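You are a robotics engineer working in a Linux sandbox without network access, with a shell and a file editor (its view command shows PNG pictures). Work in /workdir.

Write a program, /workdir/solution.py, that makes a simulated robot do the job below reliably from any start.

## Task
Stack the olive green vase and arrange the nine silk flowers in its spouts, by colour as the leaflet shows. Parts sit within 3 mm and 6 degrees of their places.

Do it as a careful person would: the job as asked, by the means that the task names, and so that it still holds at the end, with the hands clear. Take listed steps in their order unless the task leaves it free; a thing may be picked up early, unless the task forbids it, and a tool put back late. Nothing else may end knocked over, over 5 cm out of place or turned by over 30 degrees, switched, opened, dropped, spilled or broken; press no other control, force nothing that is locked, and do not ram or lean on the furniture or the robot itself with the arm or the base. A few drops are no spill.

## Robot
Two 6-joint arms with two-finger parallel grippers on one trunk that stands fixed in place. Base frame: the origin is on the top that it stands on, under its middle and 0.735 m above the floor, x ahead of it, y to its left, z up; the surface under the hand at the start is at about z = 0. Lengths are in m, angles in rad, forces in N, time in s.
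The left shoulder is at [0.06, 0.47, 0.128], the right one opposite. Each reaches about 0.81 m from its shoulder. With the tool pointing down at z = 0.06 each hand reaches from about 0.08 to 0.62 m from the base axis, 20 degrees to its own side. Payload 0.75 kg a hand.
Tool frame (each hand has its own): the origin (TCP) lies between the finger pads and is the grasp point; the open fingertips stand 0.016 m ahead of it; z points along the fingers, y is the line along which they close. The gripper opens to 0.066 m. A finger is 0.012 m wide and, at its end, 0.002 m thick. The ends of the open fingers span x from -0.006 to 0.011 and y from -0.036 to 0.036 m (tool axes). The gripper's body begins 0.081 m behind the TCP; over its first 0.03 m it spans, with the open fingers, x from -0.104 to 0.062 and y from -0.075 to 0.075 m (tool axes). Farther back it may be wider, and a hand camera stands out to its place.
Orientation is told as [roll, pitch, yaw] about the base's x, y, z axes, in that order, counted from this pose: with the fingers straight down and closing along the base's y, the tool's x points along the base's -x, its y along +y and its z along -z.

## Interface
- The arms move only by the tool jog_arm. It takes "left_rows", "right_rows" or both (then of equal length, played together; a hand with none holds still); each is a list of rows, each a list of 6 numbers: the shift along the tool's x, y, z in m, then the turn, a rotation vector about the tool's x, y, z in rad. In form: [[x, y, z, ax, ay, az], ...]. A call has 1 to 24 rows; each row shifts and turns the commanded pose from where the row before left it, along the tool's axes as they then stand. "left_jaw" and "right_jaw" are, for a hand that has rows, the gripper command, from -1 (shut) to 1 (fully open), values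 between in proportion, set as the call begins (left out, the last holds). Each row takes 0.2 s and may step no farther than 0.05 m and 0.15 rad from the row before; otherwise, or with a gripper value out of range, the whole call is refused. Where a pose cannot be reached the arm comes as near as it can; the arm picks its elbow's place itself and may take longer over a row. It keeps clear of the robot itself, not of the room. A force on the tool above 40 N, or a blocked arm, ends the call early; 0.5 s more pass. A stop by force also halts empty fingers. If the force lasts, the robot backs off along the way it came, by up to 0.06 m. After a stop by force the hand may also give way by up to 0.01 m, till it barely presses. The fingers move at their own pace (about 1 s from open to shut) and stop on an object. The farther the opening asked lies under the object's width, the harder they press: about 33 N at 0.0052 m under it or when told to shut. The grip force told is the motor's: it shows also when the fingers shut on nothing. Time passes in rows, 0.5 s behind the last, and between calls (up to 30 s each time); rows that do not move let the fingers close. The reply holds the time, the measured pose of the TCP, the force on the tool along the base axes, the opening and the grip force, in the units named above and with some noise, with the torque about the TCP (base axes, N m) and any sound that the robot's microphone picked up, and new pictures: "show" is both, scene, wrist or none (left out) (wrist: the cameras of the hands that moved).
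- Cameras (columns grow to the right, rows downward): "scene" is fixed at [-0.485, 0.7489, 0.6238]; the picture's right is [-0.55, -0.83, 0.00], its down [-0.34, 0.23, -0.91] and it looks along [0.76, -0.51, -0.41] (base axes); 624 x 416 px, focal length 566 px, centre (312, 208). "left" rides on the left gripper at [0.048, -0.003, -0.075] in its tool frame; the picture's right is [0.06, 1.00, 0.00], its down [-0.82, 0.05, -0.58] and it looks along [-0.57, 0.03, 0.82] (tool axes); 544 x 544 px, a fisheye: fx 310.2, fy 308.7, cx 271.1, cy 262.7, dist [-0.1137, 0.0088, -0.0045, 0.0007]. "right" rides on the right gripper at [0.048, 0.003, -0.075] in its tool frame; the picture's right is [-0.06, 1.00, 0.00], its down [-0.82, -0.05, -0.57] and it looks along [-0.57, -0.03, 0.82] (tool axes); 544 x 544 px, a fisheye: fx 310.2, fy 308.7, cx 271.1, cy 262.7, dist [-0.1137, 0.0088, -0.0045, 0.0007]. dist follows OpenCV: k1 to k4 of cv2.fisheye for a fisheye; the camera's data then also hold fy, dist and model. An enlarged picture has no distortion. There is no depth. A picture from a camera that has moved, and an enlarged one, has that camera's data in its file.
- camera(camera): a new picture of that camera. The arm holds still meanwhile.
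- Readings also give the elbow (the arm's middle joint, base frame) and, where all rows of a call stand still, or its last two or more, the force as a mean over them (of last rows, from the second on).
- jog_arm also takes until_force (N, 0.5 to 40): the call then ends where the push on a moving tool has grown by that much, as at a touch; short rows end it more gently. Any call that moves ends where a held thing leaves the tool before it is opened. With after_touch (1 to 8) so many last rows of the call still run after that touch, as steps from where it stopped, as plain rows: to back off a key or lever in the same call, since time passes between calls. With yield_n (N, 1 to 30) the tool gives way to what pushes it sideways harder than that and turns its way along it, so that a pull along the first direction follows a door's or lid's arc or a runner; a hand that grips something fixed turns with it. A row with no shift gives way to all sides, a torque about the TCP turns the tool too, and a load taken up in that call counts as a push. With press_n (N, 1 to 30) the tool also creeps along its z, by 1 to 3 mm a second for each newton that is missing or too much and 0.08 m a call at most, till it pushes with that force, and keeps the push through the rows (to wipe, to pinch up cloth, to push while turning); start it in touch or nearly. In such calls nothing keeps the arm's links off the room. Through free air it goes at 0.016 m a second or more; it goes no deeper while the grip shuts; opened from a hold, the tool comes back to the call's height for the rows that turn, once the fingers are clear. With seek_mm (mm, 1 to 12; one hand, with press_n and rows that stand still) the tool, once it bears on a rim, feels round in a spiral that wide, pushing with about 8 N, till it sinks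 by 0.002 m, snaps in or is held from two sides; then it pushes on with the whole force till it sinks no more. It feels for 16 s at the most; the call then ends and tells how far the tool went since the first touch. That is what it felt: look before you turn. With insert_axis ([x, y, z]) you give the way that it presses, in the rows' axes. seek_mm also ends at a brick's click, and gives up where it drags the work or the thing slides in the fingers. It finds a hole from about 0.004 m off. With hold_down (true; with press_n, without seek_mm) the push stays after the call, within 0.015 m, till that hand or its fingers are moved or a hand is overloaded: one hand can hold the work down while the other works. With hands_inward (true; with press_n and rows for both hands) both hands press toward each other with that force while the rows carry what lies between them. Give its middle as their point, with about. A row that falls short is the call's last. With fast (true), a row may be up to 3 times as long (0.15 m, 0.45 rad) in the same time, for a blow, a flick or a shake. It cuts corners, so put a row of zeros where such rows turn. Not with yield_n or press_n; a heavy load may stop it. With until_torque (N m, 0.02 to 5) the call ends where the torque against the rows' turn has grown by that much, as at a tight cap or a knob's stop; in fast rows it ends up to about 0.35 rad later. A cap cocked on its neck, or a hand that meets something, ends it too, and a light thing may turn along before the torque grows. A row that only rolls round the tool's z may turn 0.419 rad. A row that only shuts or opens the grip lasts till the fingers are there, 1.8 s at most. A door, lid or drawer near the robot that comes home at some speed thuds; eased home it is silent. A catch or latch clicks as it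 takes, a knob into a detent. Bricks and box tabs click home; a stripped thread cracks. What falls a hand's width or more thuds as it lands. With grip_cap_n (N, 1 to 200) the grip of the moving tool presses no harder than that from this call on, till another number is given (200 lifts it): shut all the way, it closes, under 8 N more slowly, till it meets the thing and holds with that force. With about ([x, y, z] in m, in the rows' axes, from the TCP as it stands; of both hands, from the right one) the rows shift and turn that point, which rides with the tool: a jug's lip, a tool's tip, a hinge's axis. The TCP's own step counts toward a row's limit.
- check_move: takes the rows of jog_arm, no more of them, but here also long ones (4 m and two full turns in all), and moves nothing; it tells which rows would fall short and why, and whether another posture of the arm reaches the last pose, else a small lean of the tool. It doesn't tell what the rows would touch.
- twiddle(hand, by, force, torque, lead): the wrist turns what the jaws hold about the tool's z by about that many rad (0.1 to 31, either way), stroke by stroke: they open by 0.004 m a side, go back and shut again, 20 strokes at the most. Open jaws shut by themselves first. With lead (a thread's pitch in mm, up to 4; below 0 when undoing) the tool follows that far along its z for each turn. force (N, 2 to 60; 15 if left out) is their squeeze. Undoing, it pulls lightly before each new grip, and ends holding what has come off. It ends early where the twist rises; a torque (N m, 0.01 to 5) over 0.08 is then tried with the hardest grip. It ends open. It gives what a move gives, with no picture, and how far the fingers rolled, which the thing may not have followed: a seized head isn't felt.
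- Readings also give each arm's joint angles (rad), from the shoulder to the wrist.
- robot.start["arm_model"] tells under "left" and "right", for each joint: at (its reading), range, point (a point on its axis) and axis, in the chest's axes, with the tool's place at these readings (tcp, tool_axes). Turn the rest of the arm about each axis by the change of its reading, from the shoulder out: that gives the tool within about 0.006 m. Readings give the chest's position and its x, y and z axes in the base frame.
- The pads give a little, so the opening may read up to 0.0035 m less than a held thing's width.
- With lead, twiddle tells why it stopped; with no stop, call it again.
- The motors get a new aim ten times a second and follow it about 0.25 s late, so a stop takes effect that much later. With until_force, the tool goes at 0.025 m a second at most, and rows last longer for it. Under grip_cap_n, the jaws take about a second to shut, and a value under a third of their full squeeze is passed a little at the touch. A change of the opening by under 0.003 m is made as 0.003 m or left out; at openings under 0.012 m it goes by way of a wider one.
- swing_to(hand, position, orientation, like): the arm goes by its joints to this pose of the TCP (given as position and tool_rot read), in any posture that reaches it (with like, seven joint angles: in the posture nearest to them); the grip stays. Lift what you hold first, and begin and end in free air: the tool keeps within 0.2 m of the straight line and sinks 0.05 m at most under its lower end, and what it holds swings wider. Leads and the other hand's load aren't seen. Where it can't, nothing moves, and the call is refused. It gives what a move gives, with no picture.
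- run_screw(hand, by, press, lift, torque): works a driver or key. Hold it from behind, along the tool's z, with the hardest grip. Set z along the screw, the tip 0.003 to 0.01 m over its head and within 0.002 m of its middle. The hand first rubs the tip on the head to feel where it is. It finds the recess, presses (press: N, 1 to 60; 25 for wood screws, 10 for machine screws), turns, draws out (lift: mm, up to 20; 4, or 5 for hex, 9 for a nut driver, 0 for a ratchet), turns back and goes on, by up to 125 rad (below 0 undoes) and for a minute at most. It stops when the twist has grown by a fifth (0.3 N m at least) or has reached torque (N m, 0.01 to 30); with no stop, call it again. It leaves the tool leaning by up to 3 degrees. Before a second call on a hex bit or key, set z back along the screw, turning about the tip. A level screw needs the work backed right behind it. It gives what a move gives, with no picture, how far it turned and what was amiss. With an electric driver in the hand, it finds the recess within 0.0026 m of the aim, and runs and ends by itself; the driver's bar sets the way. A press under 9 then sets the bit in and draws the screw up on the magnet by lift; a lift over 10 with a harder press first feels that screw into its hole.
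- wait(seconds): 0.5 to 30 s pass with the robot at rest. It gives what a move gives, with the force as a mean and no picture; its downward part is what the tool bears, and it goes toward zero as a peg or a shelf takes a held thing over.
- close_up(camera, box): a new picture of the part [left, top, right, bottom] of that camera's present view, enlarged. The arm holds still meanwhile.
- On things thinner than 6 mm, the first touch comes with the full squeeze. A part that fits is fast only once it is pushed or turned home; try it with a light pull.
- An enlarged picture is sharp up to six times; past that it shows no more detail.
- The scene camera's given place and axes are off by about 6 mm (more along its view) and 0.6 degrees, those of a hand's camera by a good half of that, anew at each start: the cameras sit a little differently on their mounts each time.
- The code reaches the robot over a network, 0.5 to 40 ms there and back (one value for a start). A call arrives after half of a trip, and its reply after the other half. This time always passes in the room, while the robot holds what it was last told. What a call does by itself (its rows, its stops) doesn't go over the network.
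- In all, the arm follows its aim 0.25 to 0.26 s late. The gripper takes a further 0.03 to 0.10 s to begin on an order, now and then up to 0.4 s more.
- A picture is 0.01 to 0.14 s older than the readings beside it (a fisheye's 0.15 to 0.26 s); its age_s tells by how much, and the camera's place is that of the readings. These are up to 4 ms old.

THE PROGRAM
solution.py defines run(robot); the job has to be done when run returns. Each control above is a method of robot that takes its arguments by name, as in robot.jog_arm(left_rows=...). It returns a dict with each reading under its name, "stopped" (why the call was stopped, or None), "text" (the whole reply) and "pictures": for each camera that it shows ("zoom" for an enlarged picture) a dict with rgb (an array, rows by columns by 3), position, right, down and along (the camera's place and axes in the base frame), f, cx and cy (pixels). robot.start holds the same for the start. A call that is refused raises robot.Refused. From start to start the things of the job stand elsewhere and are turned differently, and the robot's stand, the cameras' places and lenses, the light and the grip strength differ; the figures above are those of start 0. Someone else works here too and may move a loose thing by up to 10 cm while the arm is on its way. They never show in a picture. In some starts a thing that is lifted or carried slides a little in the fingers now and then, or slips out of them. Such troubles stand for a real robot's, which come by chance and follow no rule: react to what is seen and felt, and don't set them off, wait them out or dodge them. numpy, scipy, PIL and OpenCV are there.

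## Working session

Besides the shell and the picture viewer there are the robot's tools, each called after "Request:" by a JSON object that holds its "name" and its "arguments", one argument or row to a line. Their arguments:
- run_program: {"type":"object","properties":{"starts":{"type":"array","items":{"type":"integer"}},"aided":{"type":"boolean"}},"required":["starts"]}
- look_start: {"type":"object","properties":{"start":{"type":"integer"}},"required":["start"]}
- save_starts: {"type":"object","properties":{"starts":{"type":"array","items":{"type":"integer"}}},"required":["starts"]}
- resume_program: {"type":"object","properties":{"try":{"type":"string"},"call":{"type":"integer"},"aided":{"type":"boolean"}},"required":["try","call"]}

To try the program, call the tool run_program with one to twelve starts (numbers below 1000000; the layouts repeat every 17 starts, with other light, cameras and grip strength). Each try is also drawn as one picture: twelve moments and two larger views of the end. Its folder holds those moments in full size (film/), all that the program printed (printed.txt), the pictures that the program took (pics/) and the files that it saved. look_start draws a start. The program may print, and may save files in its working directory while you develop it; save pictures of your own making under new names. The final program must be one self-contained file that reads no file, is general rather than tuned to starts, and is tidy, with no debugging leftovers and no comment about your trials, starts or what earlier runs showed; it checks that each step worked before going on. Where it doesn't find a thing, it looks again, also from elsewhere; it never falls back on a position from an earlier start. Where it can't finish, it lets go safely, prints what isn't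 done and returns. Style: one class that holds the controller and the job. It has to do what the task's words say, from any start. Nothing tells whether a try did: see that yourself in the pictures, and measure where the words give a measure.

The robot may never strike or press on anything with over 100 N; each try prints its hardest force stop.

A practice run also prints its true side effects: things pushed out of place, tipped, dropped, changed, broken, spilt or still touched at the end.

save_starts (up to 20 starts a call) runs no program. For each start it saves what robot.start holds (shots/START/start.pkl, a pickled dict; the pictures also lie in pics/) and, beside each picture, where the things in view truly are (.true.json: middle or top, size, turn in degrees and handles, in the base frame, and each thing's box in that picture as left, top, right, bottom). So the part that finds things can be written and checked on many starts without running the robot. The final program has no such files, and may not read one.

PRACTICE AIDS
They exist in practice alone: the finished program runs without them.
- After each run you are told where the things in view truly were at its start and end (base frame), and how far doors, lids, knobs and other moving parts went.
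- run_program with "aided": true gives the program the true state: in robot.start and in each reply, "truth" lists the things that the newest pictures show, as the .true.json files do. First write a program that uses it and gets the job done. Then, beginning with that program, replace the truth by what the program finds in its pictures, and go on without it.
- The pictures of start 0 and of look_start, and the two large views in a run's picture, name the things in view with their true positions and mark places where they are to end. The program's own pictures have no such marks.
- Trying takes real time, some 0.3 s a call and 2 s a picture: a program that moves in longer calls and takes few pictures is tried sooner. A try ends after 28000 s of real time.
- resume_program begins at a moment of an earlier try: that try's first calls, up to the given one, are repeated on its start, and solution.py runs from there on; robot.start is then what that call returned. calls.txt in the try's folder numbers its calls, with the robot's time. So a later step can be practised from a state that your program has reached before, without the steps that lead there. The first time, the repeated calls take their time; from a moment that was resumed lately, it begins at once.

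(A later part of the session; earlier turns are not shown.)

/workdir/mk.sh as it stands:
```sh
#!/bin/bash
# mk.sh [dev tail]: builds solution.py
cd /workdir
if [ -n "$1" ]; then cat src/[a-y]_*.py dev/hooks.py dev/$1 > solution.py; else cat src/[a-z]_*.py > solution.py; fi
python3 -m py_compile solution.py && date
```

```bash
cd /workdir && cat src/h_job.py; cat dev/hooks.py dev/t5.py
```

```text
    # ------------------------------------------------------------ taking a thing

    def locate(self, arm, thing, slack):
        """Look at a thing where it stands or lies and put its pose right; slack is in mm."""
        body = thing.part.standing if thing.holder else thing.part.shape
        view = self.look(arm, carry(thing.frame, body.points[body.points[:, 2] < 0.1]),
                         margin=12 + 5 * slack)
        turns = (0, -8, 8) if slack > 3 else (0,)
        tilt = 1 if thing.frame[2, 2] > 0.99 else 2
        fit = best_fit(view, body, self.turned(thing.frame, turns),
                       stiffness_of(slack, slack, slack, tilt, tilt, 5, pivot=thing.part.middle),
                       self.screens(view, [thing]), reach=3 * slack * MM, persist=slack // 3)
        if not good(fit, 0.6):
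            raise self.Setback(f'the {thing.part.name} is not where it was')
        self.relocate(thing, fit.place)

    def grasp(self, arm, thing, grasp):
        """Bring the fingers around a thing and shut them; gives its pose in the tool's frame."""
        part = thing.part

        def aim(spin, back=0.0):
            return lifted(spun(thing.frame, spin) @ grasp, -back)

        self.make_room(arm)
        spins = [spin for _, spin in self.spins_to_take(arm, thing, grasp)[:4]]
        spin = spins[self.travel(arm, *(aim(spin, part.approach) for spin in spins),
                                 opening=part.opening)]
        self.locate(arm, thing, 6)
        self.glide(arm, aim(spin, part.approach - 10 * MM), point=PAD)
        arm.way_out = aim(spin, part.approach)
        self.locate(arm, thing, 2)
        for _ in range(3):
            self.glide(arm, aim(spin), point=PAD, within=1.3 * MM)
            self.locate(arm, thing, 2)
            if length(carry(self.tool(arm), PAD) - carry(aim(spin), PAD)) < 1.8 * MM:
                break
        held = inverse(self.tool(arm)) @ spun(thing.frame, spin)
        self.set_jaws(arm, 0.0, rows=4)
        if not self.grips(arm, part):
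            raise self.Setback(f'the fingers missed the {part.name}')
        return held

    def take(self, slot, thing, arm, grasp):
        """Grasp a thing for a slot and lift it clear."""
        try:
            held = self.grasp(arm, thing, grasp)
        except self.Setback:
            self.forget(thing)
            raise
        pivot = carry(grasp, PAD)[2]
        held[1, 3] -= carry(held, UP * pivot)[1]
        astray = thing.frame[2, 2] < 0.99 or bool(thing.part.holder and not thing.holder)
        slot.thing = thing.slot = thing.holder = None
        arm.load = Record(thing=thing, part=thing.part, slot=slot, seat=slot.seat, pivot=pivot,
                          origin=self.tool(arm) @ held, frame=held, given=held, error=np.zeros(3),
                          doubtful=astray, examined=False, tries=0,
                          spare=lies(thing.frame) and any(grasp is one for one in thing.part.spare_grasps))
        arm.way_out = shifted(self.tool(arm), self.way_up(thing.frame) * thing.part.lift)
        self.glide(arm, arm.way_out, 8 * MM, within=3 * MM)
        if not astray:
            self.check_load(arm)

    @staticmethod
    def grips(arm, part):
        return 0.35 * part.thickness < arm.opening < part.thickness + 8 * MM

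    def check_grip(self, arm):
        if not self.grips(arm, arm.load.part):
            raise self.Setback(f'the {arm.load.part.name} has slipped from the fingers')

    def load_points(self, arm):
        points = arm.load.part.shape.points
        return carry(self.tool(arm) @ arm.load.frame, points[points[:, 2] < 0.095])

    def fit_load(self, view, frame, load, screens):
        """The fit of a load that should be close to a pose."""
        if load.part is FLOWER:
            return find_tip(view, frame, load.pivot, screens)
        return best_fit(view, load.part.shape, [frame], stiffness_of(1, 1.5, 1, 1.5, 1, 3, pivot=load.pivot),
                        screens, reach=3 * MM)

    def check_load(self, arm):
        """See that the load sits in the fingers as it did, and put its pose a little right."""
        self.check_grip(arm)
        load, view, tool = arm.load, self.look(arm, self.load_points(arm)), self.tool(arm)
        fit = self.fit_load(view, tool @ load.given, load, self.screens(view, [load.thing]))
        if good(fit, 0.6):
            load.frame = inverse(tool) @ fit.place
            load.doubtful = length((load.frame - load.given)[[0, 2], 3]) > 2.5 * MM
        else:
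            load.doubtful = not load.examined
        if load.doubtful:
            raise self.Setback(f'the {load.part.name} may have shifted in the fingers')

    def showings(self, arm):
        """Pairs of poses in which the other hand's camera sees the load from its side, the best first."""
        other, found = self.other(arm), []
        obstacles = self.obstacles(arm, other_arm=False)
        for x, y, z, dip in itertools.product((0.26, 0.33, 0.4), (-0.18, -0.09, 0, 0.09, 0.18),
                                              (0.2, 0.26, 0.33), (50, 40, 30)):
            spot = np.array([x, y, z])
            viewer = self.viewpoint(other, spot, 0, dip, 0.23)
            sight = unit(spot - (viewer @ other.mount)[:3, 3])
            ahead = unit((spot - arm.chain.points[1]) * [1, 1, 0]) - 0.8 * UP
            across = np.cross(sight, ahead)
            axes = axes_along(ahead - sight * (ahead @ sight), -across * np.sign(across[2]))
            tool = pose(spot - axes @ PAD, axes)
            gap = min(self.room(arm, tool, obstacles), self.room(other, viewer, obstacles))
            if gap > 25 * MM:
                found.append((min(gap, 45 * MM) / MM + dip + self.dice.normal(), tool, viewer))
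        return [entry[1:] for entry in sorted(found, key=lambda entry: -entry[0])]

    def show(self, arm):
        """Hold the load up before the other hand's camera; gives that camera's view."""
        other, poses = self.other(arm), self.showings(arm)[:3]
        self.make_room(arm)
        self.travel(other, poses[self.travel(arm, *(tool for tool, _ in poses))][1], opening=FULL_OPENING)
        self.check_grip(arm)
        points = np.vstack([self.load_points(arm), carry(self.tool(arm), fingers(arm.opening).points)])
        return self.look(other, points, margin=35)

    def examine(self, arm):
        """Measure anew how the load sits in the fingers, first from the side, then with its own camera."""
        load, view = arm.load, self.show(arm)
        screens = self.screens(view)
        fit = best_fit(view, fingers(arm.opening), [self.tool(arm)], stiffness_of(5, 1, 5, 0.3, 1, 0.3),
                       screens + [(load.part.shape, self.tool(arm) @ load.frame)], reach=14 * MM)
        tool = fit.place if good(fit, 0.6) else self.tool(arm)
        screens.append((fingers(arm.opening, whole=True), tool))
        grip = lifted(tool @ load.given, load.pivot)
        guesses = [lifted(grip @ pose(axes=turn([0, swing * DEG, 0])), slide * MM - load.pivot)
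                   for swing in range(-48, 49, 6) for slide in (-10, 0, 10)]
        fit = best_fit(view, load.part.shape, guesses, stiffness_of(5, 0.3, 6, 0.3, 5, 3, pivot=load.pivot),
                       screens, reach=8 * MM, keep=5)
        fit = fit and self.fit_load(view, fit.place, load, screens)
        if not good(fit, 0.55):
            raise self.Setback(f'the {load.part.name} cannot be made out in the fingers')
        load.frame = inverse(tool) @ fit.place
        view = self.look(arm, self.load_points(arm))
        fit = self.fit_load(view, self.tool(arm) @ load.frame, load, self.screens(view, [load.thing]))
        if good(fit, 0.6):
            load.frame = inverse(self.tool(arm)) @ fit.place
        load.given, load.error, load.doubtful, load.examined = load.frame, np.zeros(3), False, True

    def put_back(self, arm):
        """Set the load down where it stood, or if it had fallen, where it is easier to take."""
        load = arm.load
        place = self.handy_place(arm) if lies(load.origin) else load.origin
        tool, way = place @ inverse(load.frame), self.way_up(place)
        self.make_room(arm)
        self.travel(arm, shifted(tool, way * load.part.lift))
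        arm.way_out, load.thing.frame = self.tool(arm), place
        for height in np.linspace(load.part.lift, 0, 9):
            self.glide(arm, shifted(tool, way * height))
            if (self.tool(arm) - tool)[:3, 3] @ way > height + 7 * MM:
                break
        self.release(arm)
        self.setbacks += 1

    # ------------------------------------------------------------ setting it in

    def stack(self, without=None):
        """The shape of the vase as far as it is stacked, and the things that make it up."""
        stacked = [slot for slot in self.slots
                   if slot.thing and slot.thing is not without and slot.part is not FLOWER]
        body = shape(BASE.pieces + sum((placed(slot.seat, slot.part.pieces) for slot in stacked), []))
        return body, [self.base] + [slot.thing for slot in stacked]

    def sight_vase(self, arm, slot, slack, points):
        """Look at a slot and some more points and put the vase's pose right; the view, or None."""
        body, members = self.stack(without=slot.thing)
        mouth = carry(slot.seat, UP * slot.part.depth)
        near = body.points[length(body.points - mouth) < slot.part.around + 6 * slack * MM]
        view = self.look(arm, np.vstack([carry(self.base.frame, near), points]))
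        fit = best_fit(view, body, [self.base.frame],
                       stiffness_of(slack, slack, slack, slack / 4, slack / 4, slack / 2, pivot=mouth[2]),
                       self.screens(view, members), reach=3 * slack * MM, persist=slack // 2)
        if good(fit, 0.6):
            self.settle(fit.place)
            return view

    def sight_slot(self, arm, slack):
        """Look at the slot that the load is meant for."""
        if not self.sight_vase(arm, arm.load.slot, slack, self.load_points(arm)):
            self.base_moved = True
            raise self.Setback('the vase is not where it was')

    def foot(self, arm):
        """Where the load's foot is in the frame of its seat."""
        load = arm.load
        return carry(inverse(self.base.frame @ load.seat) @ self.tool(arm) @ load.frame, load.error)

    def aim_foot(self, arm, point):
        """The tool pose that has the load in line with its seat and its foot at a point."""
        load = arm.load
        return self.base.frame @ load.seat @ pose(point - load.error) @ inverse(load.frame)

    def hover(self, arm, aside):
        """Steer the load's foot to a point just over the mouth of its slot."""
        part = arm.load.part
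        for _ in range(4):
            self.glide(arm, self.aim_foot(arm, np.r_[aside, part.depth + 5 * MM]),
                       point=arm.load.frame[:3, 3], within=0.8 * part.play)
            self.sight_slot(arm, 2)
            if length(self.foot(arm)[:2] - aside) < part.play:
                break

    def lower(self, arm, aside):
        """Lower the load along its slot till it is held up, which gives True, or well past its seat.

        In the mouth it pushes on a little longer, and gives way to what guides it.
        """
        axis, foot = (self.base.frame @ arm.load.seat)[:3, 2], self.foot(arm)
        goal, friction = np.r_[aside, foot[2]], np.inf
        while foot[2] > -9 * MM:
            before, bias = foot, arm.bias.copy()
            entering = foot[2] > arm.load.part.depth - 10 * MM
            goal[2] -= 4.5 * MM if foot[2] > 7 * MM else 3 * MM
            self.glide(arm, self.aim_foot(arm, goal), step=30 * MM, learn=0.3)
            self.check_grip(arm)
            foot, friction = self.foot(arm), min(friction, arm.force @ axis)
            behind, push = foot[2] - goal[2], arm.force @ axis - friction
            if behind > 2.5 * MM:
                arm.bias = bias
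                goal[:2] += 0.7 * entering * (foot - goal)[:2]
            strain = max(push / (9 if entering else 5.5), behind / ((10 if entering else 7) * MM))
            if strain > (1 if before[2] - foot[2] < 1.5 * MM else 1.7):
                return True
        return False

    def set_in(self, arm):
        """Bring the load over its slot, thread it in and push it home.

        A picture tells least about the distance along the line of sight; where the foot meets
        the rim instead, the height at which it does so tells that.
        """
        load, slot, part = arm.load, arm.load.slot, arm.load.part
        above = UP * (part.depth + 28 * MM)
        self.make_room(arm)
        seats = [spun(slot.seat, spin) for _, spin in
                 self.spins_to_set(arm, slot, inverse(load.frame), load.thing)[:4]]
        if not seats:
            return self.put_back(arm)
        load.seat = seats[self.travel(arm, *(self.base.frame @ seat @ pose(above) @ inverse(load.frame)
                                             for seat in seats))]
        for aside in ASIDES:
            self.check_load(arm)
            self.sight_slot(arm, 6)
            arm.way_out = self.aim_foot(arm, above)
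            self.hover(arm, aside)
            held_up, foot = self.lower(arm, aside), self.foot(arm)
            if held_up and foot[2] < 0.45 * part.depth:
                return self.release(arm)
            self.glide(arm, self.aim_foot(arm, above + foot * [1, 1, 0]))
            if not held_up:
                break
            sight_line = unit(-carry(inverse(load.frame), arm.mount[:3, 3]))
            beyond = np.clip((part.depth - 1.5 * MM - foot[2]) / sight_line[2], -5 * MM, 5 * MM)
            load.error = load.error + beyond * sight_line
        load.doubtful = True
        raise self.Setback(f'the {part.name} does not go in')

    def deliver(self, arm):
        """Go on with a load; one that keeps giving trouble is put back, to be taken afresh."""
        self.check_grip(arm)
        arm.load.tries += 1
        if arm.load.spare or arm.load.tries > 4:
            return self.put_back(arm)
        if arm.load.doubtful:
            self.examine(arm)
        self.set_in(arm)

    def release(self, arm):
        """Let go and draw back. At its slot the load is taken to be in it, elsewhere to be lost."""
        load = arm.load
        at_slot = length(self.foot(arm)[:2]) < 15 * MM and self.foot(arm)[2] < load.part.depth + 35 * MM
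        self.slacken(arm)
        self.set_jaws(arm, load.part.opening, rows=3)
        if at_slot:
            load.slot.thing, load.slot.checked, load.thing.slot = load.thing, False, load.slot
            self.settle(self.base.frame)
        self.forget(load.thing)
        arm.load = None
        if arm.way_out is not None:
            arm.way_out = lifted(self.tool(arm), -load.part.approach)
            self.glide(arm, arm.way_out, 16 * MM)

    # ------------------------------------------------------------ checking

    def height_in(self, arm, slot):
        """How far above its seat a thing sits: infinite if it is not there, None if that can't be seen."""
        part, thing = slot.part, slot.thing
        view = self.sight_vase(arm, slot, 5, carry(thing.frame, part.shape.points))
        fit = view and best_fit(view, part.shape, [lifted(thing.frame, up * MM) for up in (0, 4, 8, 14, 22)],
                                stiffness_of(1, 1, 3, 3, 3, 3, pivot=part.depth / 2),
                                self.screens(view, [thing]), reach=5 * MM, keep=5)
        if not fit or fit.count < 16:
            return None
        if fit.match < 0.45:
            return np.inf
        if fit.match > 0.6 and (part is not FLOWER or fit.found[fit.points[:, 2] > 71 * MM].sum() > 2):
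            return (inverse(self.base.frame @ slot.seat) @ fit.place)[2, 3]

    def inspect(self, slots):
        """Make sure that things sit in their slots, looking from elsewhere while in doubt."""
        for slot in slots:
            slot.heights = []
        at_hand = [arm for arm in self.arms if arm.way_out is not None]
        for arm in itertools.chain(at_hand, self.circle(0.14, 0.32)):
            for slot in slots:
                height = None if slot.checked else self.height_in(arm, slot)
                if height is not None:
                    slot.heights.append(height)
                    slot.checked = height < SEATED
            self.settle(upright(self.base.frame[:2, 3], yaw_of(self.base.frame)))
            if all(slot.checked or len(slot.heights) > 2 for slot in slots):
                break
        for slot in slots:
            if not slot.checked and len(slot.heights) > 1 and slot.redone < 3:
                return self.put_right(slot, min(slot.heights))
            slot.checked = True
        self.setbacks = 0

    def put_right(self, slot, height):
        """Take a thing that stands proud out of its slot again; one that is not there is lost."""
        thing = slot.thing
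        slot.redone += 1
        if height == np.inf:
            slot.thing = thing.slot = None
            self.forget(thing)
            raise self.Setback(f'{self.name_of(slot)} is not in its place')
        thing.frame = lifted(thing.frame, height)
        self.take(slot, thing, *self.easiest(
            [(top_worth(self.spins_to_take(arm, thing, grasp)), arm, grasp)
             for arm in self.arms for grasp in slot.part.grasps]))


# ======== development hooks (not part of the final program)
import pickle, time, os
np.set_printoptions(precision=1, suppress=True, linewidth=220)
LOG = open('log.txt', 'w')
T0 = time.time()
CALLS = [0]
VIEWS = []; LOADS = []; TRUTHS = []
SENDS = []
VERBOSE = False
def log(*a):
    print('%4d %4.0fs' % (CALLS[0], time.time() - T0), *a, file=LOG, flush=True)
class Spy:
    def __init__(s, r): s._r = r; s.start = r.start; s.Refused = r.Refused; s.last = r.start; s.truth = None
    def __getattr__(s, n):
        f = getattr(s._r, n)
        def call(**k):
            CALLS[0] += 1
            r = f(**k)
            if 'time' in r: s.last = r
            if r.get('truth') and r.get('pictures'):
                s.truth = r['truth']; TRUTHS.append((CALLS[0], r['truth']))
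            if r.get('stopped'): log('STOPPED', n, r['stopped'])
            return r
        return call
_track = track
def track(view, body, frame, stiffness, screens=(), *a, **k):
    fit = _track(view, body, frame, stiffness, screens, *a, **k)
    if hasattr(view, 'fits'): view.fits.append((body, frame, fit.frame, fit.match, fit.count, screens, stiffness))
    return fit
def flush_views():
    os.makedirs('v', exist_ok=True)
    for v in VIEWS:
        im = (255 * (v.rgb[..., ::-1] / 255.) ** 0.7).astype(np.uint8).copy()
        best = {}
        for f in v.fits:
            key = (len(f[0].points), tuple(np.round(f[2][:3, 3] / 0.05)))
            if key not in best or f[3] > best[key][3]: best[key] = f
        for k, (body, f0, f1, m, n, screens, _) in enumerate(best.values()):
            e = outline(v.lens, body, f1, screens)
            px, _ = on_picture(v.lens, e, f1)
            for p, g in zip(px, e.green): im[int(round(p[1])), int(round(p[0]))] = (255, 0, 255) if g else (255, 255, 0)
            if len(px): cv2.putText(im, '%.2f' % m, tuple(np.clip(px.mean(0), 12, 500).astype(int)), 0, 0.45, (0, 255, 255), 1)
        cv2.putText(im, '%d %s' % (v.call, v.arm.name if v.arm else 'scene'), (4, 14), 0, 0.5, (0, 255, 255), 1)
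        cv2.imwrite('v/%04d.jpg' % v.call, im, [cv2.IMWRITE_JPEG_QUALITY, 92])
        pickle.dump(dict(rgb=cv2.imencode('.png', v.rgb)[1], lens=v.lens, camera=v.camera, opening=v.opening, arm=v.arm and v.arm.name, mount=v.arm and v.arm.mount,
                         fits=[(len(f[0].points),) + f[1:5] + f[6:] for f in v.fits]), open('v/%04d.pkl' % v.call, 'wb'))
    VIEWS.clear()
def flush_all():
    flush_views(); pickle.dump(SENDS, open('sends.pkl', 'wb')); pickle.dump(TRUTHS, open('truths.pkl', 'wb'))
class Dev(Florist):
    def look(self, *a, **k):
        flush_views()
        v = super().look(*a, **k); v.fits = []; v.call = CALLS[0]; VIEWS.append(v)
        return v
    def follow(self, arm, postures, **k):
        q0 = self.posture(arm)
        super().follow(arm, postures, **k)
        e = twist_between(tool_at(arm.chain, postures[-1]), self.tool(arm))
        if VERBOSE: log('  move', arm.name[0], len(postures), 'd%.0f' % (length(tool_at(arm.chain, q0)[:3, 3] - self.tool(arm)[:3, 3]) * 1e3), 'err', e[:3] * 1e3, 'dq', np.round((postures[-1] - q0) * 1e3).astype(int), 'qerr', np.round((self.posture(arm) - postures[-1]) * 1e3).astype(int), 'o%.1f' % (arm.opening * 1e3))
    def send(self, arm, commands, *a, **k):
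        try: super().send(arm, commands, *a, **k)
        finally:
            L = self.robot.last
            SENDS.append(dict(call=CALLS[0], arm=arm.name, command=arm.command.copy(), angles=arm.angles.copy(), F=L[arm.name + '_wrist_force'], M=L[arm.name + '_torque'], commands=np.array(commands), bias=np.copy(arm.bias), chain=arm.chain, t=L['time'], opening=arm.opening, text=L.get('text', '') if 'sound' in L.get('text', '') else ''))
    def sight_slot(self, arm, *a):
        try: return super().sight_slot(arm, *a)
        finally: log('  SIGHT', show(inverse(self.base.frame @ arm.load.seat) @ self.tool(arm) @ arm.load.frame), last_matches(), truth(self, arm.load))
    def lower(self, arm, *a):
        r = super().lower(arm, *a); log('  LOWERED', r, self.foot(arm) * 1e3, 'err', arm.load.error * 1e3, 'F', self.robot.last[arm.name + '_wrist_force']); return r
    def locate(self, arm, thing, *a):
        try: super().locate(arm, thing, *a)
        finally: log('  LOCATE', show(thing.frame), last_matches(), truth(self, at=carry(thing.frame, UP * thing.part.middle), far=True) if thing.frame[2, 2] < 0.99 else '')
    def check_load(self, arm):
        L = arm.load; g = L.given
        try: super().check_load(arm)
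        finally: log('  MOVED' if L.doubtful else '  LOAD', held_text(L, g), '->', held_text(L, L.frame), last_matches(), 'o%.1f' % (arm.opening * 1e3))
    def examine(self, arm):
        L = arm.load; g = L.frame
        try: super().examine(arm)
        finally: log('  EXAMINED', held_text(L, g), '->', held_text(L, L.frame), last_matches())
    def show(self, arm):
        v = super().show(arm); log('  SHOWN', truth(self, arm.load, far=True), show(self.tool(arm) @ arm.load.frame)); return v
    def take(self, slot, thing, arm, grasp):
        self.checkpoint()
        log('CHOSE', slot.step, arm.name, slot.colour, 'slot', slot.seat[:3, 3] * 1e3, 'thing', thing.frame[:3, 3] * 1e3, 'lean %.0f' % (np.arccos(-grasp[2, 2]) / DEG), 'at %.0f' % (carry(grasp, PAD)[2] * 1e3))
        super().take(slot, thing, arm, grasp)
    def height_in(self, arm, slot):
        r = super().height_in(arm, slot)
        log('  CHECK', slot.step, arm.name, r if r is None else '%.1f' % (r * 1e3), last_matches(), truth(self, at=carry(self.base.frame @ slot.seat, UP * slot.part.middle))); return r
    def calibrate(self):
        super().calibrate(); log('CAL', show(self.base.frame), [a.offset / DEG for a in self.arms], [round(float(a.mount_match), 2) for a in self.arms])
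    def survey(self, fallen):
        try: super().survey(fallen)
        finally: log('SURVEY', fallen, ' '.join('%s%s' % ((t.colour or t.part.name[5:])[:2], (t.frame[:2, 3] * 1e3).round().astype(int).tolist()) for t in self.loose()))
    def find_part(self, view, part, *a, **k):
        r = super().find_part(view, part, *a, **k)
        if self.setbacks and (r is not None or view is not VIEWS[-1]): log('  FIND', part.name, r is not None and show(r), last_matches())
        return r
    def attempt(self, action):
        def logged():
            try: action()
            except (self.Setback, self.robot.Refused) as e:
                log('SETBACK', e, '| sound' if 'sound' in self.robot.last.get('text', '') else ''); self.checkpoint()
                if self.setbacks >= STOP_AT_SETBACK: raise KeyboardInterrupt
                raise
        return super().attempt(logged)
    def checkpoint(self):
        p = Pk(open('ck%d.pkl' % CALLS[0], 'wb')); p.dump({k: v for k, v in self.__dict__.items() if k != 'robot'}); None
STOP_AT_SETBACK = 6
def held_text(L, F): return 'pad %s lean %.1f side %.1f' % ((carry(F, UP * L.pivot) - PAD) * 1e3, np.arccos(-F[2, 2]) / DEG, F[1, 2] / DEG)
def go(f):
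    try:
        f.run(); log('END', f.setbacks, [s.step for s in f.slots if not (s.thing and s.checked)])
    except KeyboardInterrupt: log('HALT')
    except Exception:
        import traceback; log(traceback.format_exc()); print('CRASH')
    finally: flush_all()
PARTS = dict(BASE=BASE, TIER=TIER, NECK=NECK, FLOWER=FLOWER, FH=FLOWER_HOLDER, NH=NECK_HOLDER)
class Pk(pickle.Pickler):
    def persistent_id(s, o): return next((k for k, v in PARTS.items() if v is o), None)
class Up(pickle.Unpickler):
    def persistent_load(s, k): return PARTS[k]
def resume(robot, run, call):
    f = Dev.__new__(Dev); f.robot = Spy(robot); f.__dict__.update(Up(open('/workdir/runs/%s/ck%d.pkl' % (run, call), 'rb')).load()); CALLS[0] = call
    upgrade(f); return f
def upgrade(f):
    for s in f.slots: s.after = {2: 1, 3: 2, 4: 3, 5: 2, 6: 1}[s.step]; s.arm = None
    for t in f.items: t.arm = None
def last_matches(n=3):
    best = {}
    for f in VIEWS[-1].fits if VIEWS else ():
        if f[3] >= best.get(len(f[0].points), (0,))[0]: best[len(f[0].points)] = f[3:5]
    return ' '.join('%.2f/%d' % b for b in best.values())
TRUTH0 = {}
def truth(f, load=None, at=None, far=False):
    if load: at = carry([f.tool(a) for a in f.arms if a.load is load][0] @ load.frame, UP * load.part.middle)
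    t = f.robot.truth
    if not t: return ''
    t = t['things'] if isinstance(t, dict) else t
    return ' | '.join('%s %s z%s y%.0f t%s' % (x['name'][-4:], (np.array(x['centre']) * 1e3).round().astype(int).tolist(), [round(1e3 * z) for z in x['foot_top_z']], x['yaw'], x.get('tilt')) for x in t
                      if x['name'] not in ('leaflet', 'flower kit board') and (far or np.hypot(x['centre'][0] - .252, x['centre'][1] + .028) < 0.15)
                      and (at is None or length(np.array(x['centre']) - at) < 0.028))
def show(f):
    return '%s yaw %.1f tilt %.1f' % ((f[:3, 3] * 1e3).round(1), yaw_of(f) / DEG, np.arccos(min(1, f[2, 2])) / DEG)
def run(robot):
    go(Dev(Spy(robot)))
```

```bash
cd /workdir && ./mk.sh && wc -l solution.py && grep -nE "open\(|pickle|truth|import" solution.py
```

```text
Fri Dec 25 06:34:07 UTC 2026
1859 solution.py
1:import itertools
2:from types import SimpleNamespace as Record
4:import cv2
5:import numpy as np
6:from scipy.linalg import block_diag
7:from scipy.optimize import least_squares, linear_sum_assignment
8:from scipy.spatial.transform import Rotation
```

Request:
{"name": "run_program", "arguments": {
  "starts": [52,53,54,55,56,57,58,59,60,61,62,63]
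}}

```text
start 52: the program ran to its end; ended at 732 s after 546 calls; force stops 0; side effects: none; picture: runs/036_start52/film.png
truly, at the start (base frame, m): vase tier middle [0.186, 0.137, 0.057], turned -78.0 degrees; vase neck middle [0.254, -0.206, 0.047], turned -78.0 degrees; silk marigold middle [0.344, 0.309, 0.067], turned -78.0 degrees; silk marigold middle [0.362, -0.229, 0.067], turned -78.0 degrees; silk marigold middle [0.292, -0.336, 0.067], turned -78.0 degrees; silk marigold middle [0.281, 0.198, 0.067], turned -78.0 degrees; silk daisy middle [0.458, -0.301, 0.067], turned -78.0 degrees; silk daisy middle [0.158, 0.269, 0.067], turned -78.0 degrees; silk daisy middle [0.251, 0.289, 0.067], turned -78.0 degrees; silk daisy middle [0.458, -0.205, 0.067], turned -78.0 degrees; silk marigold middle [0.373, 0.218, 0.067], turned -78.0 degrees; spouted vase middle [0.252, -0.028, 0.059], turned -78.0 degrees; flower kit board middle [0.335, -0.01, 0.02], turned -78.0 degrees; leaflet middle [0.589, 0.444, 0.133], turned -87.0 degrees
truly, at the end (base frame, m): vase tier middle [0.252, -0.027, 0.115], turned -79.0 degrees; vase neck middle [0.252, -0.026, 0.161], turned -34.0 degrees; silk marigold middle [0.252, -0.029, 0.221], turned -110.0 degrees; silk marigold middle [0.199, -0.107, 0.121], turned -48.0 degrees; silk marigold middle [0.333, -0.078, 0.121], turned -130.0 degrees; silk marigold middle [0.304, 0.053, 0.121], turned -154.0 degrees; silk daisy middle [0.299, -0.059, 0.179], turned -94.0 degrees; silk daisy middle [0.284, 0.02, 0.179], turned -72.0 degrees; silk daisy middle [0.205, 0.005, 0.179], turned -94.0 degrees; silk daisy middle [0.22, -0.074, 0.179], turned 172.0 degrees; silk marigold middle [0.172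, 0.025, 0.12], turned -116.0 degrees; spouted vase middle [0.252, -0.027, 0.059], turned -78.0 degrees; colour fan deck middle [0.25, -0.625, 0.009], turned -4.0 degrees; leaflet middle [0.589, 0.444, 0.133], turned -87.0 degrees; flower kit board middle [0.335, -0.01, 0.02], turned -78.0 degrees
The vase is stacked and the nine flowers are arranged.

start 53: the program ran to its end; ended at 777 s after 565 calls; force stops 0; side effects: none; picture: runs/036_start53/film.png
truly, at the start (base frame, m): vase tier middle [0.186, 0.137, 0.057], turned -78.0 degrees; vase neck middle [0.254, -0.206, 0.047], turned -78.0 degrees; silk marigold middle [0.344, 0.309, 0.067], turned -78.0 degrees; silk marigold middle [0.362, -0.229, 0.067], turned -78.0 degrees; silk marigold middle [0.292, -0.336, 0.067], turned -78.0 degrees; silk marigold middle [0.281, 0.198, 0.067], turned -78.0 degrees; silk daisy middle [0.458, -0.301, 0.067], turned -78.0 degrees; silk daisy middle [0.158, 0.269, 0.067], turned -78.0 degrees; silk daisy middle [0.251, 0.289, 0.067], turned -78.0 degrees; silk daisy middle [0.458, -0.205, 0.067], turned -78.0 degrees; silk marigold middle [0.373, 0.218, 0.067], turned -78.0 degrees; spouted vase middle [0.252, -0.028, 0.059], turned -78.0 degrees; flower kit board middle [0.335, -0.01, 0.02], turned -78.0 degrees
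truly, at the end (base frame, m): vase tier middle [0.252, -0.027, 0.115], turned -80.0 degrees; vase neck middle [0.253, -0.027, 0.161], turned -34.0 degrees; silk marigold middle [0.252, -0.025, 0.221], turned -100.0 degrees; silk marigold middle [0.2, -0.108, 0.121], turned -51.0 degrees; silk marigold middle [0.333, -0.079, 0.121], turned -130.0 degrees; silk marigold middle [0.304, 0.053, 0.121], turned -173.0 degrees; silk daisy middle [0.299, -0.06, 0.179], turned -107.0 degrees; silk daisy middle [0.285, 0.019, 0.179], turned 160.0 degrees; silk daisy middle [0.206, 0.005, 0.179], turned -95.0 degrees; silk daisy middle [0.22, -0.074, 0.179], turned -178.0 degrees; silk marigold middle [0.172, 0.024, 0.12], turned -74.0 degrees; spouted vase middle [0.252, -0.028, 0.059], turned -78.0 degrees; colour fan deck middle [0.25, -0.625, 0.009], turned -4.0 degrees; leaflet middle [0.587, 0.489, 0.133], turned -95.0 degrees; flower kit board middle [0.335, -0.01, 0.02], turned -78.0 degrees
The vase is stacked and the nine flowers are arranged.

start 54: the program ran to its end; ended at 754 s after 561 calls; force stops 0; side effects: none; picture: runs/036_start54/film.png
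truly, at the start (base frame, m): vase tier middle [0.186, 0.137, 0.057], turned -78.0 degrees; vase neck middle [0.254, -0.206, 0.047], turned -78.0 degrees; silk marigold middle [0.344, 0.309, 0.067], turned -78.0 degrees; silk marigold middle [0.362, -0.229, 0.067], turned -78.0 degrees; silk marigold middle [0.292, -0.336, 0.067], turned -78.0 degrees; silk marigold middle [0.281, 0.198, 0.067], turned -78.0 degrees; silk daisy middle [0.458, -0.301, 0.067], turned -78.0 degrees; silk daisy middle [0.158, 0.269, 0.067], turned -78.0 degrees; silk daisy middle [0.251, 0.289, 0.067], turned -78.0 degrees; silk daisy middle [0.458, -0.205, 0.067], turned -78.0 degrees; silk marigold middle [0.373, 0.218, 0.067], turned -78.0 degrees; spouted vase middle [0.252, -0.028, 0.059], turned -78.0 degrees; flower kit board middle [0.335, -0.01, 0.02], turned -78.0 degrees; leaflet middle [0.566, 0.431, 0.133], turned -84.0 degrees
truly, at the end (base frame, m): vase tier middle [0.252, -0.028, 0.115], turned -78.0 degrees; vase neck middle [0.252, -0.028, 0.161], turned -34.0 degrees; silk marigold middle [0.255, -0.028, 0.221], turned -48.0 degrees; silk marigold middle [0.2, -0.108, 0.12], turned -48.0 degrees; silk marigold middle [0.333, -0.079, 0.121], turned -124.0 degrees; silk marigold middle [0.304, 0.053, 0.121], turned -178.0 degrees; silk daisy middle [0.3, -0.059, 0.179], turned -93.0 degrees; silk daisy middle [0.283, 0.019, 0.179], turned -64.0 degrees; silk daisy middle [0.205, 0.003, 0.179], turned -106.0 degrees; silk daisy middle [0.221, -0.076, 0.179], turned 178.0 degrees; silk marigold middle [0.172, 0.025, 0.12], turned -77.0 degrees; leaflet middle [0.566, 0.431, 0.133], turned -84.0 degrees; spouted vase middle [0.252, -0.028, 0.059], turned -78.0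 degrees; colour fan deck middle [0.25, -0.625, 0.009], turned -4.0 degrees; flower kit board middle [0.335, -0.01, 0.02], turned -78.0 degrees
The vase is stacked and the nine flowers are arranged.

start 55: the program ran to its end; ended at 763 s after 557 calls; force stops 0; side effects: none; picture: runs/036_start55/film.png
truly, at the start (base frame, m): vase tier middle [0.186, 0.137, 0.057], turned -78.0 degrees; vase neck middle [0.254, -0.206, 0.047], turned -78.0 degrees; silk marigold middle [0.344, 0.309, 0.067], turned -78.0 degrees; silk marigold middle [0.362, -0.229, 0.067], turned -78.0 degrees; silk marigold middle [0.292, -0.336, 0.067], turned -78.0 degrees; silk marigold middle [0.281, 0.198, 0.067], turned -78.0 degrees; silk daisy middle [0.458, -0.301, 0.067], turned -78.0 degrees; silk daisy middle [0.158, 0.269, 0.067], turned -78.0 degrees; silk daisy middle [0.251, 0.289, 0.067], turned -78.0 degrees; silk daisy middle [0.458, -0.205, 0.067], turned -78.0 degrees; silk marigold middle [0.373, 0.218, 0.067], turned -78.0 degrees; spouted vase middle [0.252, -0.028, 0.059], turned -78.0 degrees; flower kit board middle [0.335, -0.01, 0.02], turned -78.0 degrees; leaflet middle [0.549, 0.514, 0.133], turned -82.0 degrees
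truly, at the end (base frame, m): vase tier middle [0.253, -0.027, 0.115], turned -78.0 degrees; vase neck middle [0.253, -0.026, 0.161], turned -33.0 degrees; silk marigold middle [0.255, -0.026, 0.221], turned -51.0 degrees; silk marigold middle [0.2, -0.108, 0.12], turned -60.0 degrees; silk marigold middle [0.333, -0.078, 0.121], turned -131.0 degrees; silk marigold middle [0.305, 0.053, 0.12], turned -164.0 degrees; silk daisy middle [0.3, -0.057, 0.179], turned -102.0 degrees; silk daisy middle [0.284, 0.021, 0.179], turned -63.0 degrees; silk daisy middle [0.205, 0.004, 0.179], turned -92.0 degrees; silk daisy middle [0.222, -0.074, 0.179], turned 178.0 degrees; silk marigold middle [0.172, 0.024, 0.12], turned -131.0 degrees; spouted vase middle [0.252, -0.027, 0.059], turned -78.0 degrees; leaflet middle [0.549, 0.514, 0.133], turned -82.0 degrees; colour fan deck middle [0.25, -0.625, 0.009], turned -4.0 degrees
Setback: the vase tier may have shifted in the fingers
The vase is stacked and the nine flowers are arranged.

start 56: the program ran to its end; ended at 745 s after 558 calls; force stops 0; side effects: none; picture: runs/036_start56/film.png
truly, at the start (base frame, m): vase tier middle [0.186, 0.137, 0.057], turned -78.0 degrees; vase neck middle [0.254, -0.206, 0.047], turned -78.0 degrees; silk marigold middle [0.344, 0.309, 0.067], turned -78.0 degrees; silk marigold middle [0.362, -0.229, 0.067], turned -78.0 degrees; silk marigold middle [0.292, -0.336, 0.067], turned -78.0 degrees; silk marigold middle [0.281, 0.198, 0.067], turned -78.0 degrees; silk daisy middle [0.458, -0.301, 0.067], turned -78.0 degrees; silk daisy middle [0.158, 0.269, 0.067], turned -78.0 degrees; silk daisy middle [0.251, 0.289, 0.067], turned -78.0 degrees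; silk daisy middle [0.458, -0.205, 0.067], turned -78.0 degrees; silk marigold middle [0.373, 0.218, 0.067], turned -78.0 degrees; spouted vase middle [0.252, -0.028, 0.059], turned -78.0 degrees; flower kit board middle [0.335, -0.01, 0.02], turned -78.0 degrees; leaflet middle [0.553, 0.508, 0.133], turned -83.0 degrees
truly, at the end (base frame, m): vase tier middle [0.253, -0.027, 0.115], turned -78.0 degrees; vase neck middle [0.253, -0.027, 0.161], turned -33.0 degrees; silk marigold middle [0.254, -0.025, 0.221], turned -109.0 degrees; silk marigold middle [0.2, -0.108, 0.12], turned -44.0 degrees; silk marigold middle [0.332, -0.08, 0.121], turned -131.0 degrees; silk marigold middle [0.304, 0.053, 0.12], turned -172.0 degrees; silk daisy middle [0.3, -0.058, 0.179], turned -105.0 degrees; silk daisy middle [0.284, 0.021, 0.179], turned -64.0 degrees; silk daisy middle [0.205, 0.004, 0.179], turned -93.0 degrees; silk daisy middle [0.222, -0.074, 0.179], turned -175.0 degrees; silk marigold middle [0.172, 0.025, 0.12], turned -74.0 degrees; spouted vase middle [0.252, -0.028, 0.059], turned -78.0 degrees; leaflet middle [0.553, 0.508, 0.133], turned -83.0 degrees; colour fan deck middle [0.25, -0.625, 0.009], turned -4.0 degrees; flower kit board middle [0.335, -0.01, 0.02], turned -78.0 degrees
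The vase is stacked and the nine flowers are arranged.

start 57: the program ran to its end; ended at 799 s after 577 calls; force stops 0; side effects: none; picture: runs/036_start57/film.png
truly, at the start (base frame, m): vase tier middle [0.186, 0.137, 0.057], turned -78.0 degrees; vase neck middle [0.254, -0.206, 0.047], turned -78.0 degrees; silk marigold middle [0.344, 0.309, 0.067], turned -78.0 degrees; silk marigold middle [0.362, -0.229, 0.067], turned -78.0 degrees; silk marigold middle [0.292, -0.336, 0.067], turned -78.0 degrees; silk marigold middle [0.281, 0.198, 0.067], turned -78.0 degrees; silk daisy middle [0.458, -0.301, 0.067], turned -78.0 degrees; silk daisy middle [0.158, 0.269, 0.067], turned -78.0 degrees; silk daisy middle [0.251, 0.289, 0.067], turned -78.0 degrees; silk daisy middle [0.458, -0.205, 0.067], turned -78.0 degrees; silk marigold middle [0.373, 0.218, 0.067], turned -78.0 degrees; spouted vase middle [0.252, -0.028, 0.059], turned -78.0 degrees; flower kit board middle [0.335, -0.01, 0.02], turned -78.0 degrees; leaflet middle [0.558, 0.421, 0.133], turned -82.0 degrees
truly, at the end (base frame, m): vase tier middle [0.252, -0.028, 0.115], turned -80.0 degrees; vase neck middle [0.252, -0.028, 0.161], turned -36.0 degrees; silk marigold middle [0.249, -0.028, 0.221], turned -49.0 degrees; silk marigold middle [0.2, -0.108, 0.12], turned -58.0 degrees; silk marigold middle [0.333, -0.078, 0.121], turned -123.0 degrees; silk marigold middle [0.304, 0.053, 0.121], turned -173.0 degrees; silk daisy middle [0.299, -0.06, 0.179], turned -115.0 degrees; silk daisy middle [0.284, 0.019, 0.179], turned 176.0 degrees; silk daisy middle [0.205, 0.005, 0.179], turned -109.0 degrees; silk daisy middle [0.22, -0.074, 0.179], turned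 176.0 degrees; silk marigold middle [0.172, 0.024, 0.12], turned -73.0 degrees; leaflet middle [0.558, 0.421, 0.133], turned -82.0 degrees; spouted vase middle [0.252, -0.028, 0.059], turned -78.0 degrees; colour fan deck middle [0.25, -0.625, 0.009], turned -4.0 degrees; flower kit board middle [0.335, -0.01, 0.02], turned -78.0 degrees
The vase is stacked and the nine flowers are arranged.

start 58: the program ran to its end; ended at 807 s after 570 calls; force stops 0; side effects: none; picture: runs/036_start58/film.png
truly, at the start (base frame, m): vase tier middle [0.186, 0.137, 0.057], turned -78.0 degrees; vase neck middle [0.254, -0.206, 0.047], turned -78.0 degrees; silk marigold middle [0.344, 0.309, 0.067], turned -78.0 degrees; silk marigold middle [0.362, -0.229, 0.067], turned -78.0 degrees; silk marigold middle [0.292, -0.336, 0.067], turned -78.0 degrees; silk marigold middle [0.281, 0.198, 0.067], turned -78.0 degrees; silk daisy middle [0.458, -0.301, 0.067], turned -78.0 degrees; silk daisy middle [0.158, 0.269, 0.067], turned -78.0 degrees; silk daisy middle [0.251, 0.289, 0.067], turned -78.0 degrees; silk daisy middle [0.458, -0.205, 0.067], turned -78.0 degrees; silk marigold middle [0.373, 0.218, 0.067], turned -78.0 degrees; spouted vase middle [0.252, -0.028, 0.059], turned -78.0 degrees; flower kit board middle [0.335, -0.01, 0.02], turned -78.0 degrees
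truly, at the end (base frame, m): vase tier middle [0.253, -0.027, 0.115], turned -79.0 degrees; vase neck middle [0.253, -0.027, 0.161], turned -34.0 degrees; silk marigold middle [0.251, -0.028, 0.221], turned -111.0 degrees; silk marigold middle [0.2, -0.107, 0.121], turned -53.0 degrees; silk marigold middle [0.332, -0.08, 0.121], turned -132.0 degrees; silk marigold middle [0.305, 0.053, 0.12], turned -162.0 degrees; silk daisy middle [0.3, -0.059, 0.179], turned -107.0 degrees; silk daisy middle [0.284, 0.02, 0.179], turned 161.0 degrees; silk daisy middle [0.206, 0.004, 0.179], turned -108.0 degrees; silk daisy middle [0.221, -0.074, 0.179], turned -179.0 degrees; silk marigold middle [0.172, 0.025, 0.12], turned -135.0 degrees; spouted vase middle [0.252, -0.028, 0.059], turned -78.0 degrees; colour fan deck middle [0.25, -0.625, 0.009], turned -4.0 degrees; leaflet middle [0.569, 0.507, 0.133], turned -86.0 degrees; flower kit board middle [0.335, -0.01, 0.02], turned -78.0 degrees
Setback: the flower may have shifted in the fingers
The vase is stacked and the nine flowers are arranged.

start 59: the program ran to its end; ended at 756 s after 565 calls; force stops 0; side effects: none; picture: runs/036_start59/film.png
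truly, at the start (base frame, m): vase tier middle [0.186, 0.137, 0.057], turned -78.0 degrees; vase neck middle [0.254, -0.206, 0.047], turned -78.0 degrees; silk marigold middle [0.344, 0.309, 0.067], turned -78.0 degrees; silk marigold middle [0.362, -0.229, 0.067], turned -78.0 degrees; silk marigold middle [0.292, -0.336, 0.067], turned -78.0 degrees; silk marigold middle [0.281, 0.198, 0.067], turned -78.0 degrees; silk daisy middle [0.458, -0.301, 0.067], turned -78.0 degrees; silk daisy middle [0.158, 0.269, 0.067], turned -78.0 degrees; silk daisy middle [0.251, 0.289, 0.067], turned -78.0 degrees; silk daisy middle [0.458, -0.205, 0.067], turned -78.0 degrees; silk marigold middle [0.373, 0.218, 0.067], turned -78.0 degrees; spouted vase middle [0.252, -0.028, 0.059], turned -78.0 degrees; flower kit board middle [0.335, -0.01, 0.02], turned -78.0 degrees
truly, at the end (base frame, m): vase tier middle [0.253, -0.028, 0.115], turned -80.0 degrees; vase neck middle [0.253, -0.028, 0.161], turned -34.0 degrees; silk marigold middle [0.253, -0.03, 0.221], turned -113.0 degrees; silk marigold middle [0.2, -0.108, 0.12], turned -61.0 degrees; silk marigold middle [0.333, -0.081, 0.121], turned -122.0 degrees; silk marigold middle [0.307, 0.051, 0.12], turned -165.0 degrees; silk daisy middle [0.299, -0.061, 0.179], turned -103.0 degrees; silk daisy middle [0.286, 0.018, 0.179], turned 157.0 degrees; silk daisy middle [0.207, 0.005, 0.179], turned -95.0 degrees; silk daisy middle [0.22, -0.075, 0.179], turned 179.0 degrees; silk marigold middle [0.173, 0.025, 0.12], turned -115.0 degrees; spouted vase middle [0.253, -0.028, 0.059], turned -79.0 degrees; leaflet middle [0.567, 0.457, 0.133], turned -86.0 degrees; colour fan deck middle [0.25, -0.625, 0.009], turned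 -4.0 degrees; flower kit board middle [0.335, -0.01, 0.02], turned -78.0 degrees
The vase is stacked and the nine flowers are arranged.

start 60: the program ran to its end; ended at 793 s after 584 calls; force stops 0; side effects: none; picture: runs/036_start60/film.png
truly, at the start (base frame, m): vase tier middle [0.186, 0.137, 0.057], turned -78.0 degrees; vase neck middle [0.254, -0.206, 0.047], turned -78.0 degrees; silk marigold middle [0.344, 0.309, 0.067], turned -78.0 degrees; silk marigold middle [0.362, -0.229, 0.067], turned -78.0 degrees; silk marigold middle [0.292, -0.336, 0.067], turned -78.0 degrees; silk marigold middle [0.281, 0.198, 0.067], turned -78.0 degrees; silk daisy middle [0.458, -0.301, 0.067], turned -78.0 degrees; silk daisy middle [0.158, 0.269, 0.067], turned -78.0 degrees; silk daisy middle [0.251, 0.289, 0.067], turned -78.0 degrees; silk daisy middle [0.458, -0.205, 0.067], turned -78.0 degrees; silk marigold middle [0.373, 0.218, 0.067], turned -78.0 degrees; spouted vase middle [0.252, -0.028, 0.059], turned -78.0 degrees; flower kit board middle [0.335, -0.01, 0.02], turned -78.0 degrees; leaflet middle [0.54, 0.512, 0.133], turned -75.0 degrees
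truly, at the end (base frame, m): vase tier middle [0.253, -0.027, 0.115], turned -78.0 degrees; vase neck middle [0.253, -0.026, 0.161], turned -35.0 degrees; silk marigold middle [0.253, -0.029, 0.221], turned -99.0 degrees; silk marigold middle [0.2, -0.108, 0.12], turned -59.0 degrees; silk marigold middle [0.333, -0.079, 0.121], turned -127.0 degrees; silk marigold middle [0.305, 0.052, 0.121], turned 173.0 degrees; silk daisy middle [0.3, -0.058, 0.179], turned -107.0 degrees; silk daisy middle [0.284, 0.02, 0.179], turned -61.0 degrees; silk daisy middle [0.205, 0.004, 0.179], turned -93.0 degrees; silk daisy middle [0.222, -0.074, 0.179], turned -173.0 degrees; silk marigold middle [0.172, 0.025, 0.12], turned -74.0 degrees; spouted vase middle [0.252, -0.028, 0.059], turned -78.0 degrees; leaflet middle [0.54, 0.512, 0.133], turned -75.0 degrees; colour fan deck middle [0.25, -0.625, 0.009], turned -4.0 degrees; flower kit board middle [0.335, -0.01, 0.02], turned -78.0 degrees
The vase is stacked and the nine flowers are arranged.

start 61: the program ran to its end; ended at 780 s after 566 calls; force stops 0; side effects: none; picture: runs/036_start61/film.png
truly, at the start (base frame, m): vase tier middle [0.186, 0.137, 0.057], turned -78.0 degrees; vase neck middle [0.254, -0.206, 0.047], turned -78.0 degrees; silk marigold middle [0.344, 0.309, 0.067], turned -78.0 degrees; silk marigold middle [0.362, -0.229, 0.067], turned -78.0 degrees; silk marigold middle [0.292, -0.336, 0.067], turned -78.0 degrees; silk marigold middle [0.281, 0.198, 0.067], turned -78.0 degrees; silk daisy middle [0.458, -0.301, 0.067], turned -78.0 degrees; silk daisy middle [0.158, 0.269, 0.067], turned -78.0 degrees; silk daisy middle [0.251, 0.289, 0.067], turned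 -78.0 degrees; silk daisy middle [0.458, -0.205, 0.067], turned -78.0 degrees; silk marigold middle [0.373, 0.218, 0.067], turned -78.0 degrees; spouted vase middle [0.252, -0.028, 0.059], turned -78.0 degrees; flower kit board middle [0.335, -0.01, 0.02], turned -78.0 degrees; leaflet middle [0.599, 0.39, 0.133], turned -91.0 degrees
truly, at the end (base frame, m): vase tier middle [0.252, -0.027, 0.115], turned -79.0 degrees; vase neck middle [0.253, -0.027, 0.161], turned -34.0 degrees; silk marigold middle [0.255, -0.029, 0.221], turned 0.0 degrees; silk marigold middle [0.2, -0.108, 0.12], turned -60.0 degrees; silk marigold middle [0.333, -0.08, 0.121], turned -125.0 degrees; silk marigold middle [0.305, 0.053, 0.12], turned -59.0 degrees; silk daisy middle [0.3, -0.059, 0.179], turned -114.0 degrees; silk daisy middle [0.284, 0.02, 0.179], turned -81.0 degrees; silk daisy middle [0.205, 0.004, 0.179], turned -76.0 degrees; silk daisy middle [0.221, -0.075, 0.179], turned 156.0 degrees; silk marigold middle [0.172, 0.025, 0.12], turned 8.0 degrees; spouted vase middle [0.252, -0.028, 0.059], turned -78.0 degrees; colour fan deck middle [0.25, -0.625, 0.009], turned -4.0 degrees; leaflet middle [0.599, 0.39, 0.133], turned -91.0 degrees; flower kit board middle [0.335, -0.01, 0.02], turned -78.0 degrees
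Setback: the flower is not where it was
The vase is stacked and the nine flowers are arranged.

start 62: the program ran to its end; ended at 809 s after 595 calls; force stops 0; side effects: none; picture: runs/036_start62/film.png
truly, at the start (base frame, m): vase tier middle [0.186, 0.137, 0.057], turned -78.0 degrees; vase neck middle [0.254, -0.206, 0.047], turned -78.0 degrees; silk marigold middle [0.344, 0.309, 0.067], turned -78.0 degrees; silk marigold middle [0.362, -0.229, 0.067], turned -78.0 degrees; silk marigold middle [0.292, -0.336, 0.067], turned -78.0 degrees; silk marigold middle [0.281, 0.198, 0.067], turned -78.0 degrees; silk daisy middle [0.458, -0.301, 0.067], turned -78.0 degrees; silk daisy middle [0.158, 0.269, 0.067], turned -78.0 degrees; silk daisy middle [0.251, 0.289, 0.067], turned -78.0 degrees; silk daisy middle [0.458, -0.205, 0.067], turned -78.0 degrees; silk marigold middle [0.373, 0.218, 0.067], turned -78.0 degrees; spouted vase middle [0.252, -0.028, 0.059], turned -78.0 degrees; flower kit board middle [0.335, -0.01, 0.02], turned -78.0 degrees; leaflet middle [0.593, 0.443, 0.133], turned -94.0 degrees
truly, at the end (base frame, m): vase tier middle [0.253, -0.027, 0.115], turned -78.0 degrees; vase neck middle [0.253, -0.028, 0.161], turned -33.0 degrees; silk marigold middle [0.255, -0.029, 0.221], turned -111.0 degrees; silk marigold middle [0.2, -0.108, 0.12], turned -47.0 degrees; silk marigold middle [0.333, -0.079, 0.121], turned -131.0 degrees; silk marigold middle [0.304, 0.053, 0.12], turned -171.0 degrees; silk daisy middle [0.3, -0.058, 0.179], turned -106.0 degrees; silk daisy middle [0.284, 0.021, 0.179], turned -64.0 degrees; silk daisy middle [0.205, 0.004, 0.179], turned -93.0 degrees; silk daisy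 middle [0.222, -0.075, 0.179], turned -176.0 degrees; silk marigold middle [0.172, 0.024, 0.12], turned -70.0 degrees; spouted vase middle [0.252, -0.028, 0.059], turned -78.0 degrees; colour fan deck middle [0.25, -0.625, 0.009], turned -4.0 degrees; leaflet middle [0.593, 0.443, 0.133], turned -94.0 degrees; flower kit board middle [0.335, -0.01, 0.02], turned -78.0 degrees
Setback: the flower may have shifted in the fingers
The vase is stacked and the nine flowers are arranged.

start 63: the program ran to its end; ended at 766 s after 558 calls; force stops 0; side effects: none; picture: runs/036_start63/film.png
truly, at the start (base frame, m): vase tier middle [0.186, 0.137, 0.057], turned -78.0 degrees; vase neck middle [0.254, -0.206, 0.047], turned -78.0 degrees; silk marigold middle [0.344, 0.309, 0.067], turned -78.0 degrees; silk marigold middle [0.362, -0.229, 0.067], turned -78.0 degrees; silk marigold middle [0.292, -0.336, 0.067], turned -78.0 degrees; silk marigold middle [0.281, 0.198, 0.067], turned -78.0 degrees; silk daisy middle [0.458, -0.301, 0.067], turned -78.0 degrees; silk daisy middle [0.158, 0.269, 0.067], turned -78.0 degrees; silk daisy middle [0.251, 0.289, 0.067], turned -78.0 degrees; silk daisy middle [0.458, -0.205, 0.067], turned -78.0 degrees; silk marigold middle [0.373, 0.218, 0.067], turned -78.0 degrees; spouted vase middle [0.252, -0.028, 0.059], turned -78.0 degrees; flower kit board middle [0.335, -0.01, 0.02], turned -78.0 degrees; leaflet middle [0.545, 0.496, 0.133], turned -75.0 degrees
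truly, at the end (base frame, m): vase tier middle [0.253, -0.028, 0.115], turned -78.0 degrees; vase neck middle [0.253, -0.028, 0.161], turned -33.0 degrees; silk marigold middle [0.252, -0.031, 0.221], turned -110.0 degrees; silk marigold middle [0.2, -0.108, 0.121], turned -53.0 degrees; silk marigold middle [0.333, -0.08, 0.121], turned -121.0 degrees; silk marigold middle [0.305, 0.053, 0.12], turned -169.0 degrees; silk daisy middle [0.301, -0.059, 0.179], turned -107.0 degrees; silk daisy middle [0.284, 0.02, 0.179], turned -63.0 degrees; silk daisy middle [0.205, 0.003, 0.179], turned -92.0 degrees; silk daisy middle [0.222, -0.076, 0.179], turned -174.0 degrees; silk marigold middle [0.172, 0.024, 0.121], turned -57.0 degrees; leaflet middle [0.545, 0.496, 0.133], turned -75.0 degrees; spouted vase middle [0.252, -0.028, 0.059], turned -78.0 degrees; colour fan deck middle [0.25, -0.625, 0.009], turned -4.0 degrees; flower kit board middle [0.335, -0.01, 0.02], turned -78.0 degrees
The vase is stacked and the nine flowers are arranged.
```

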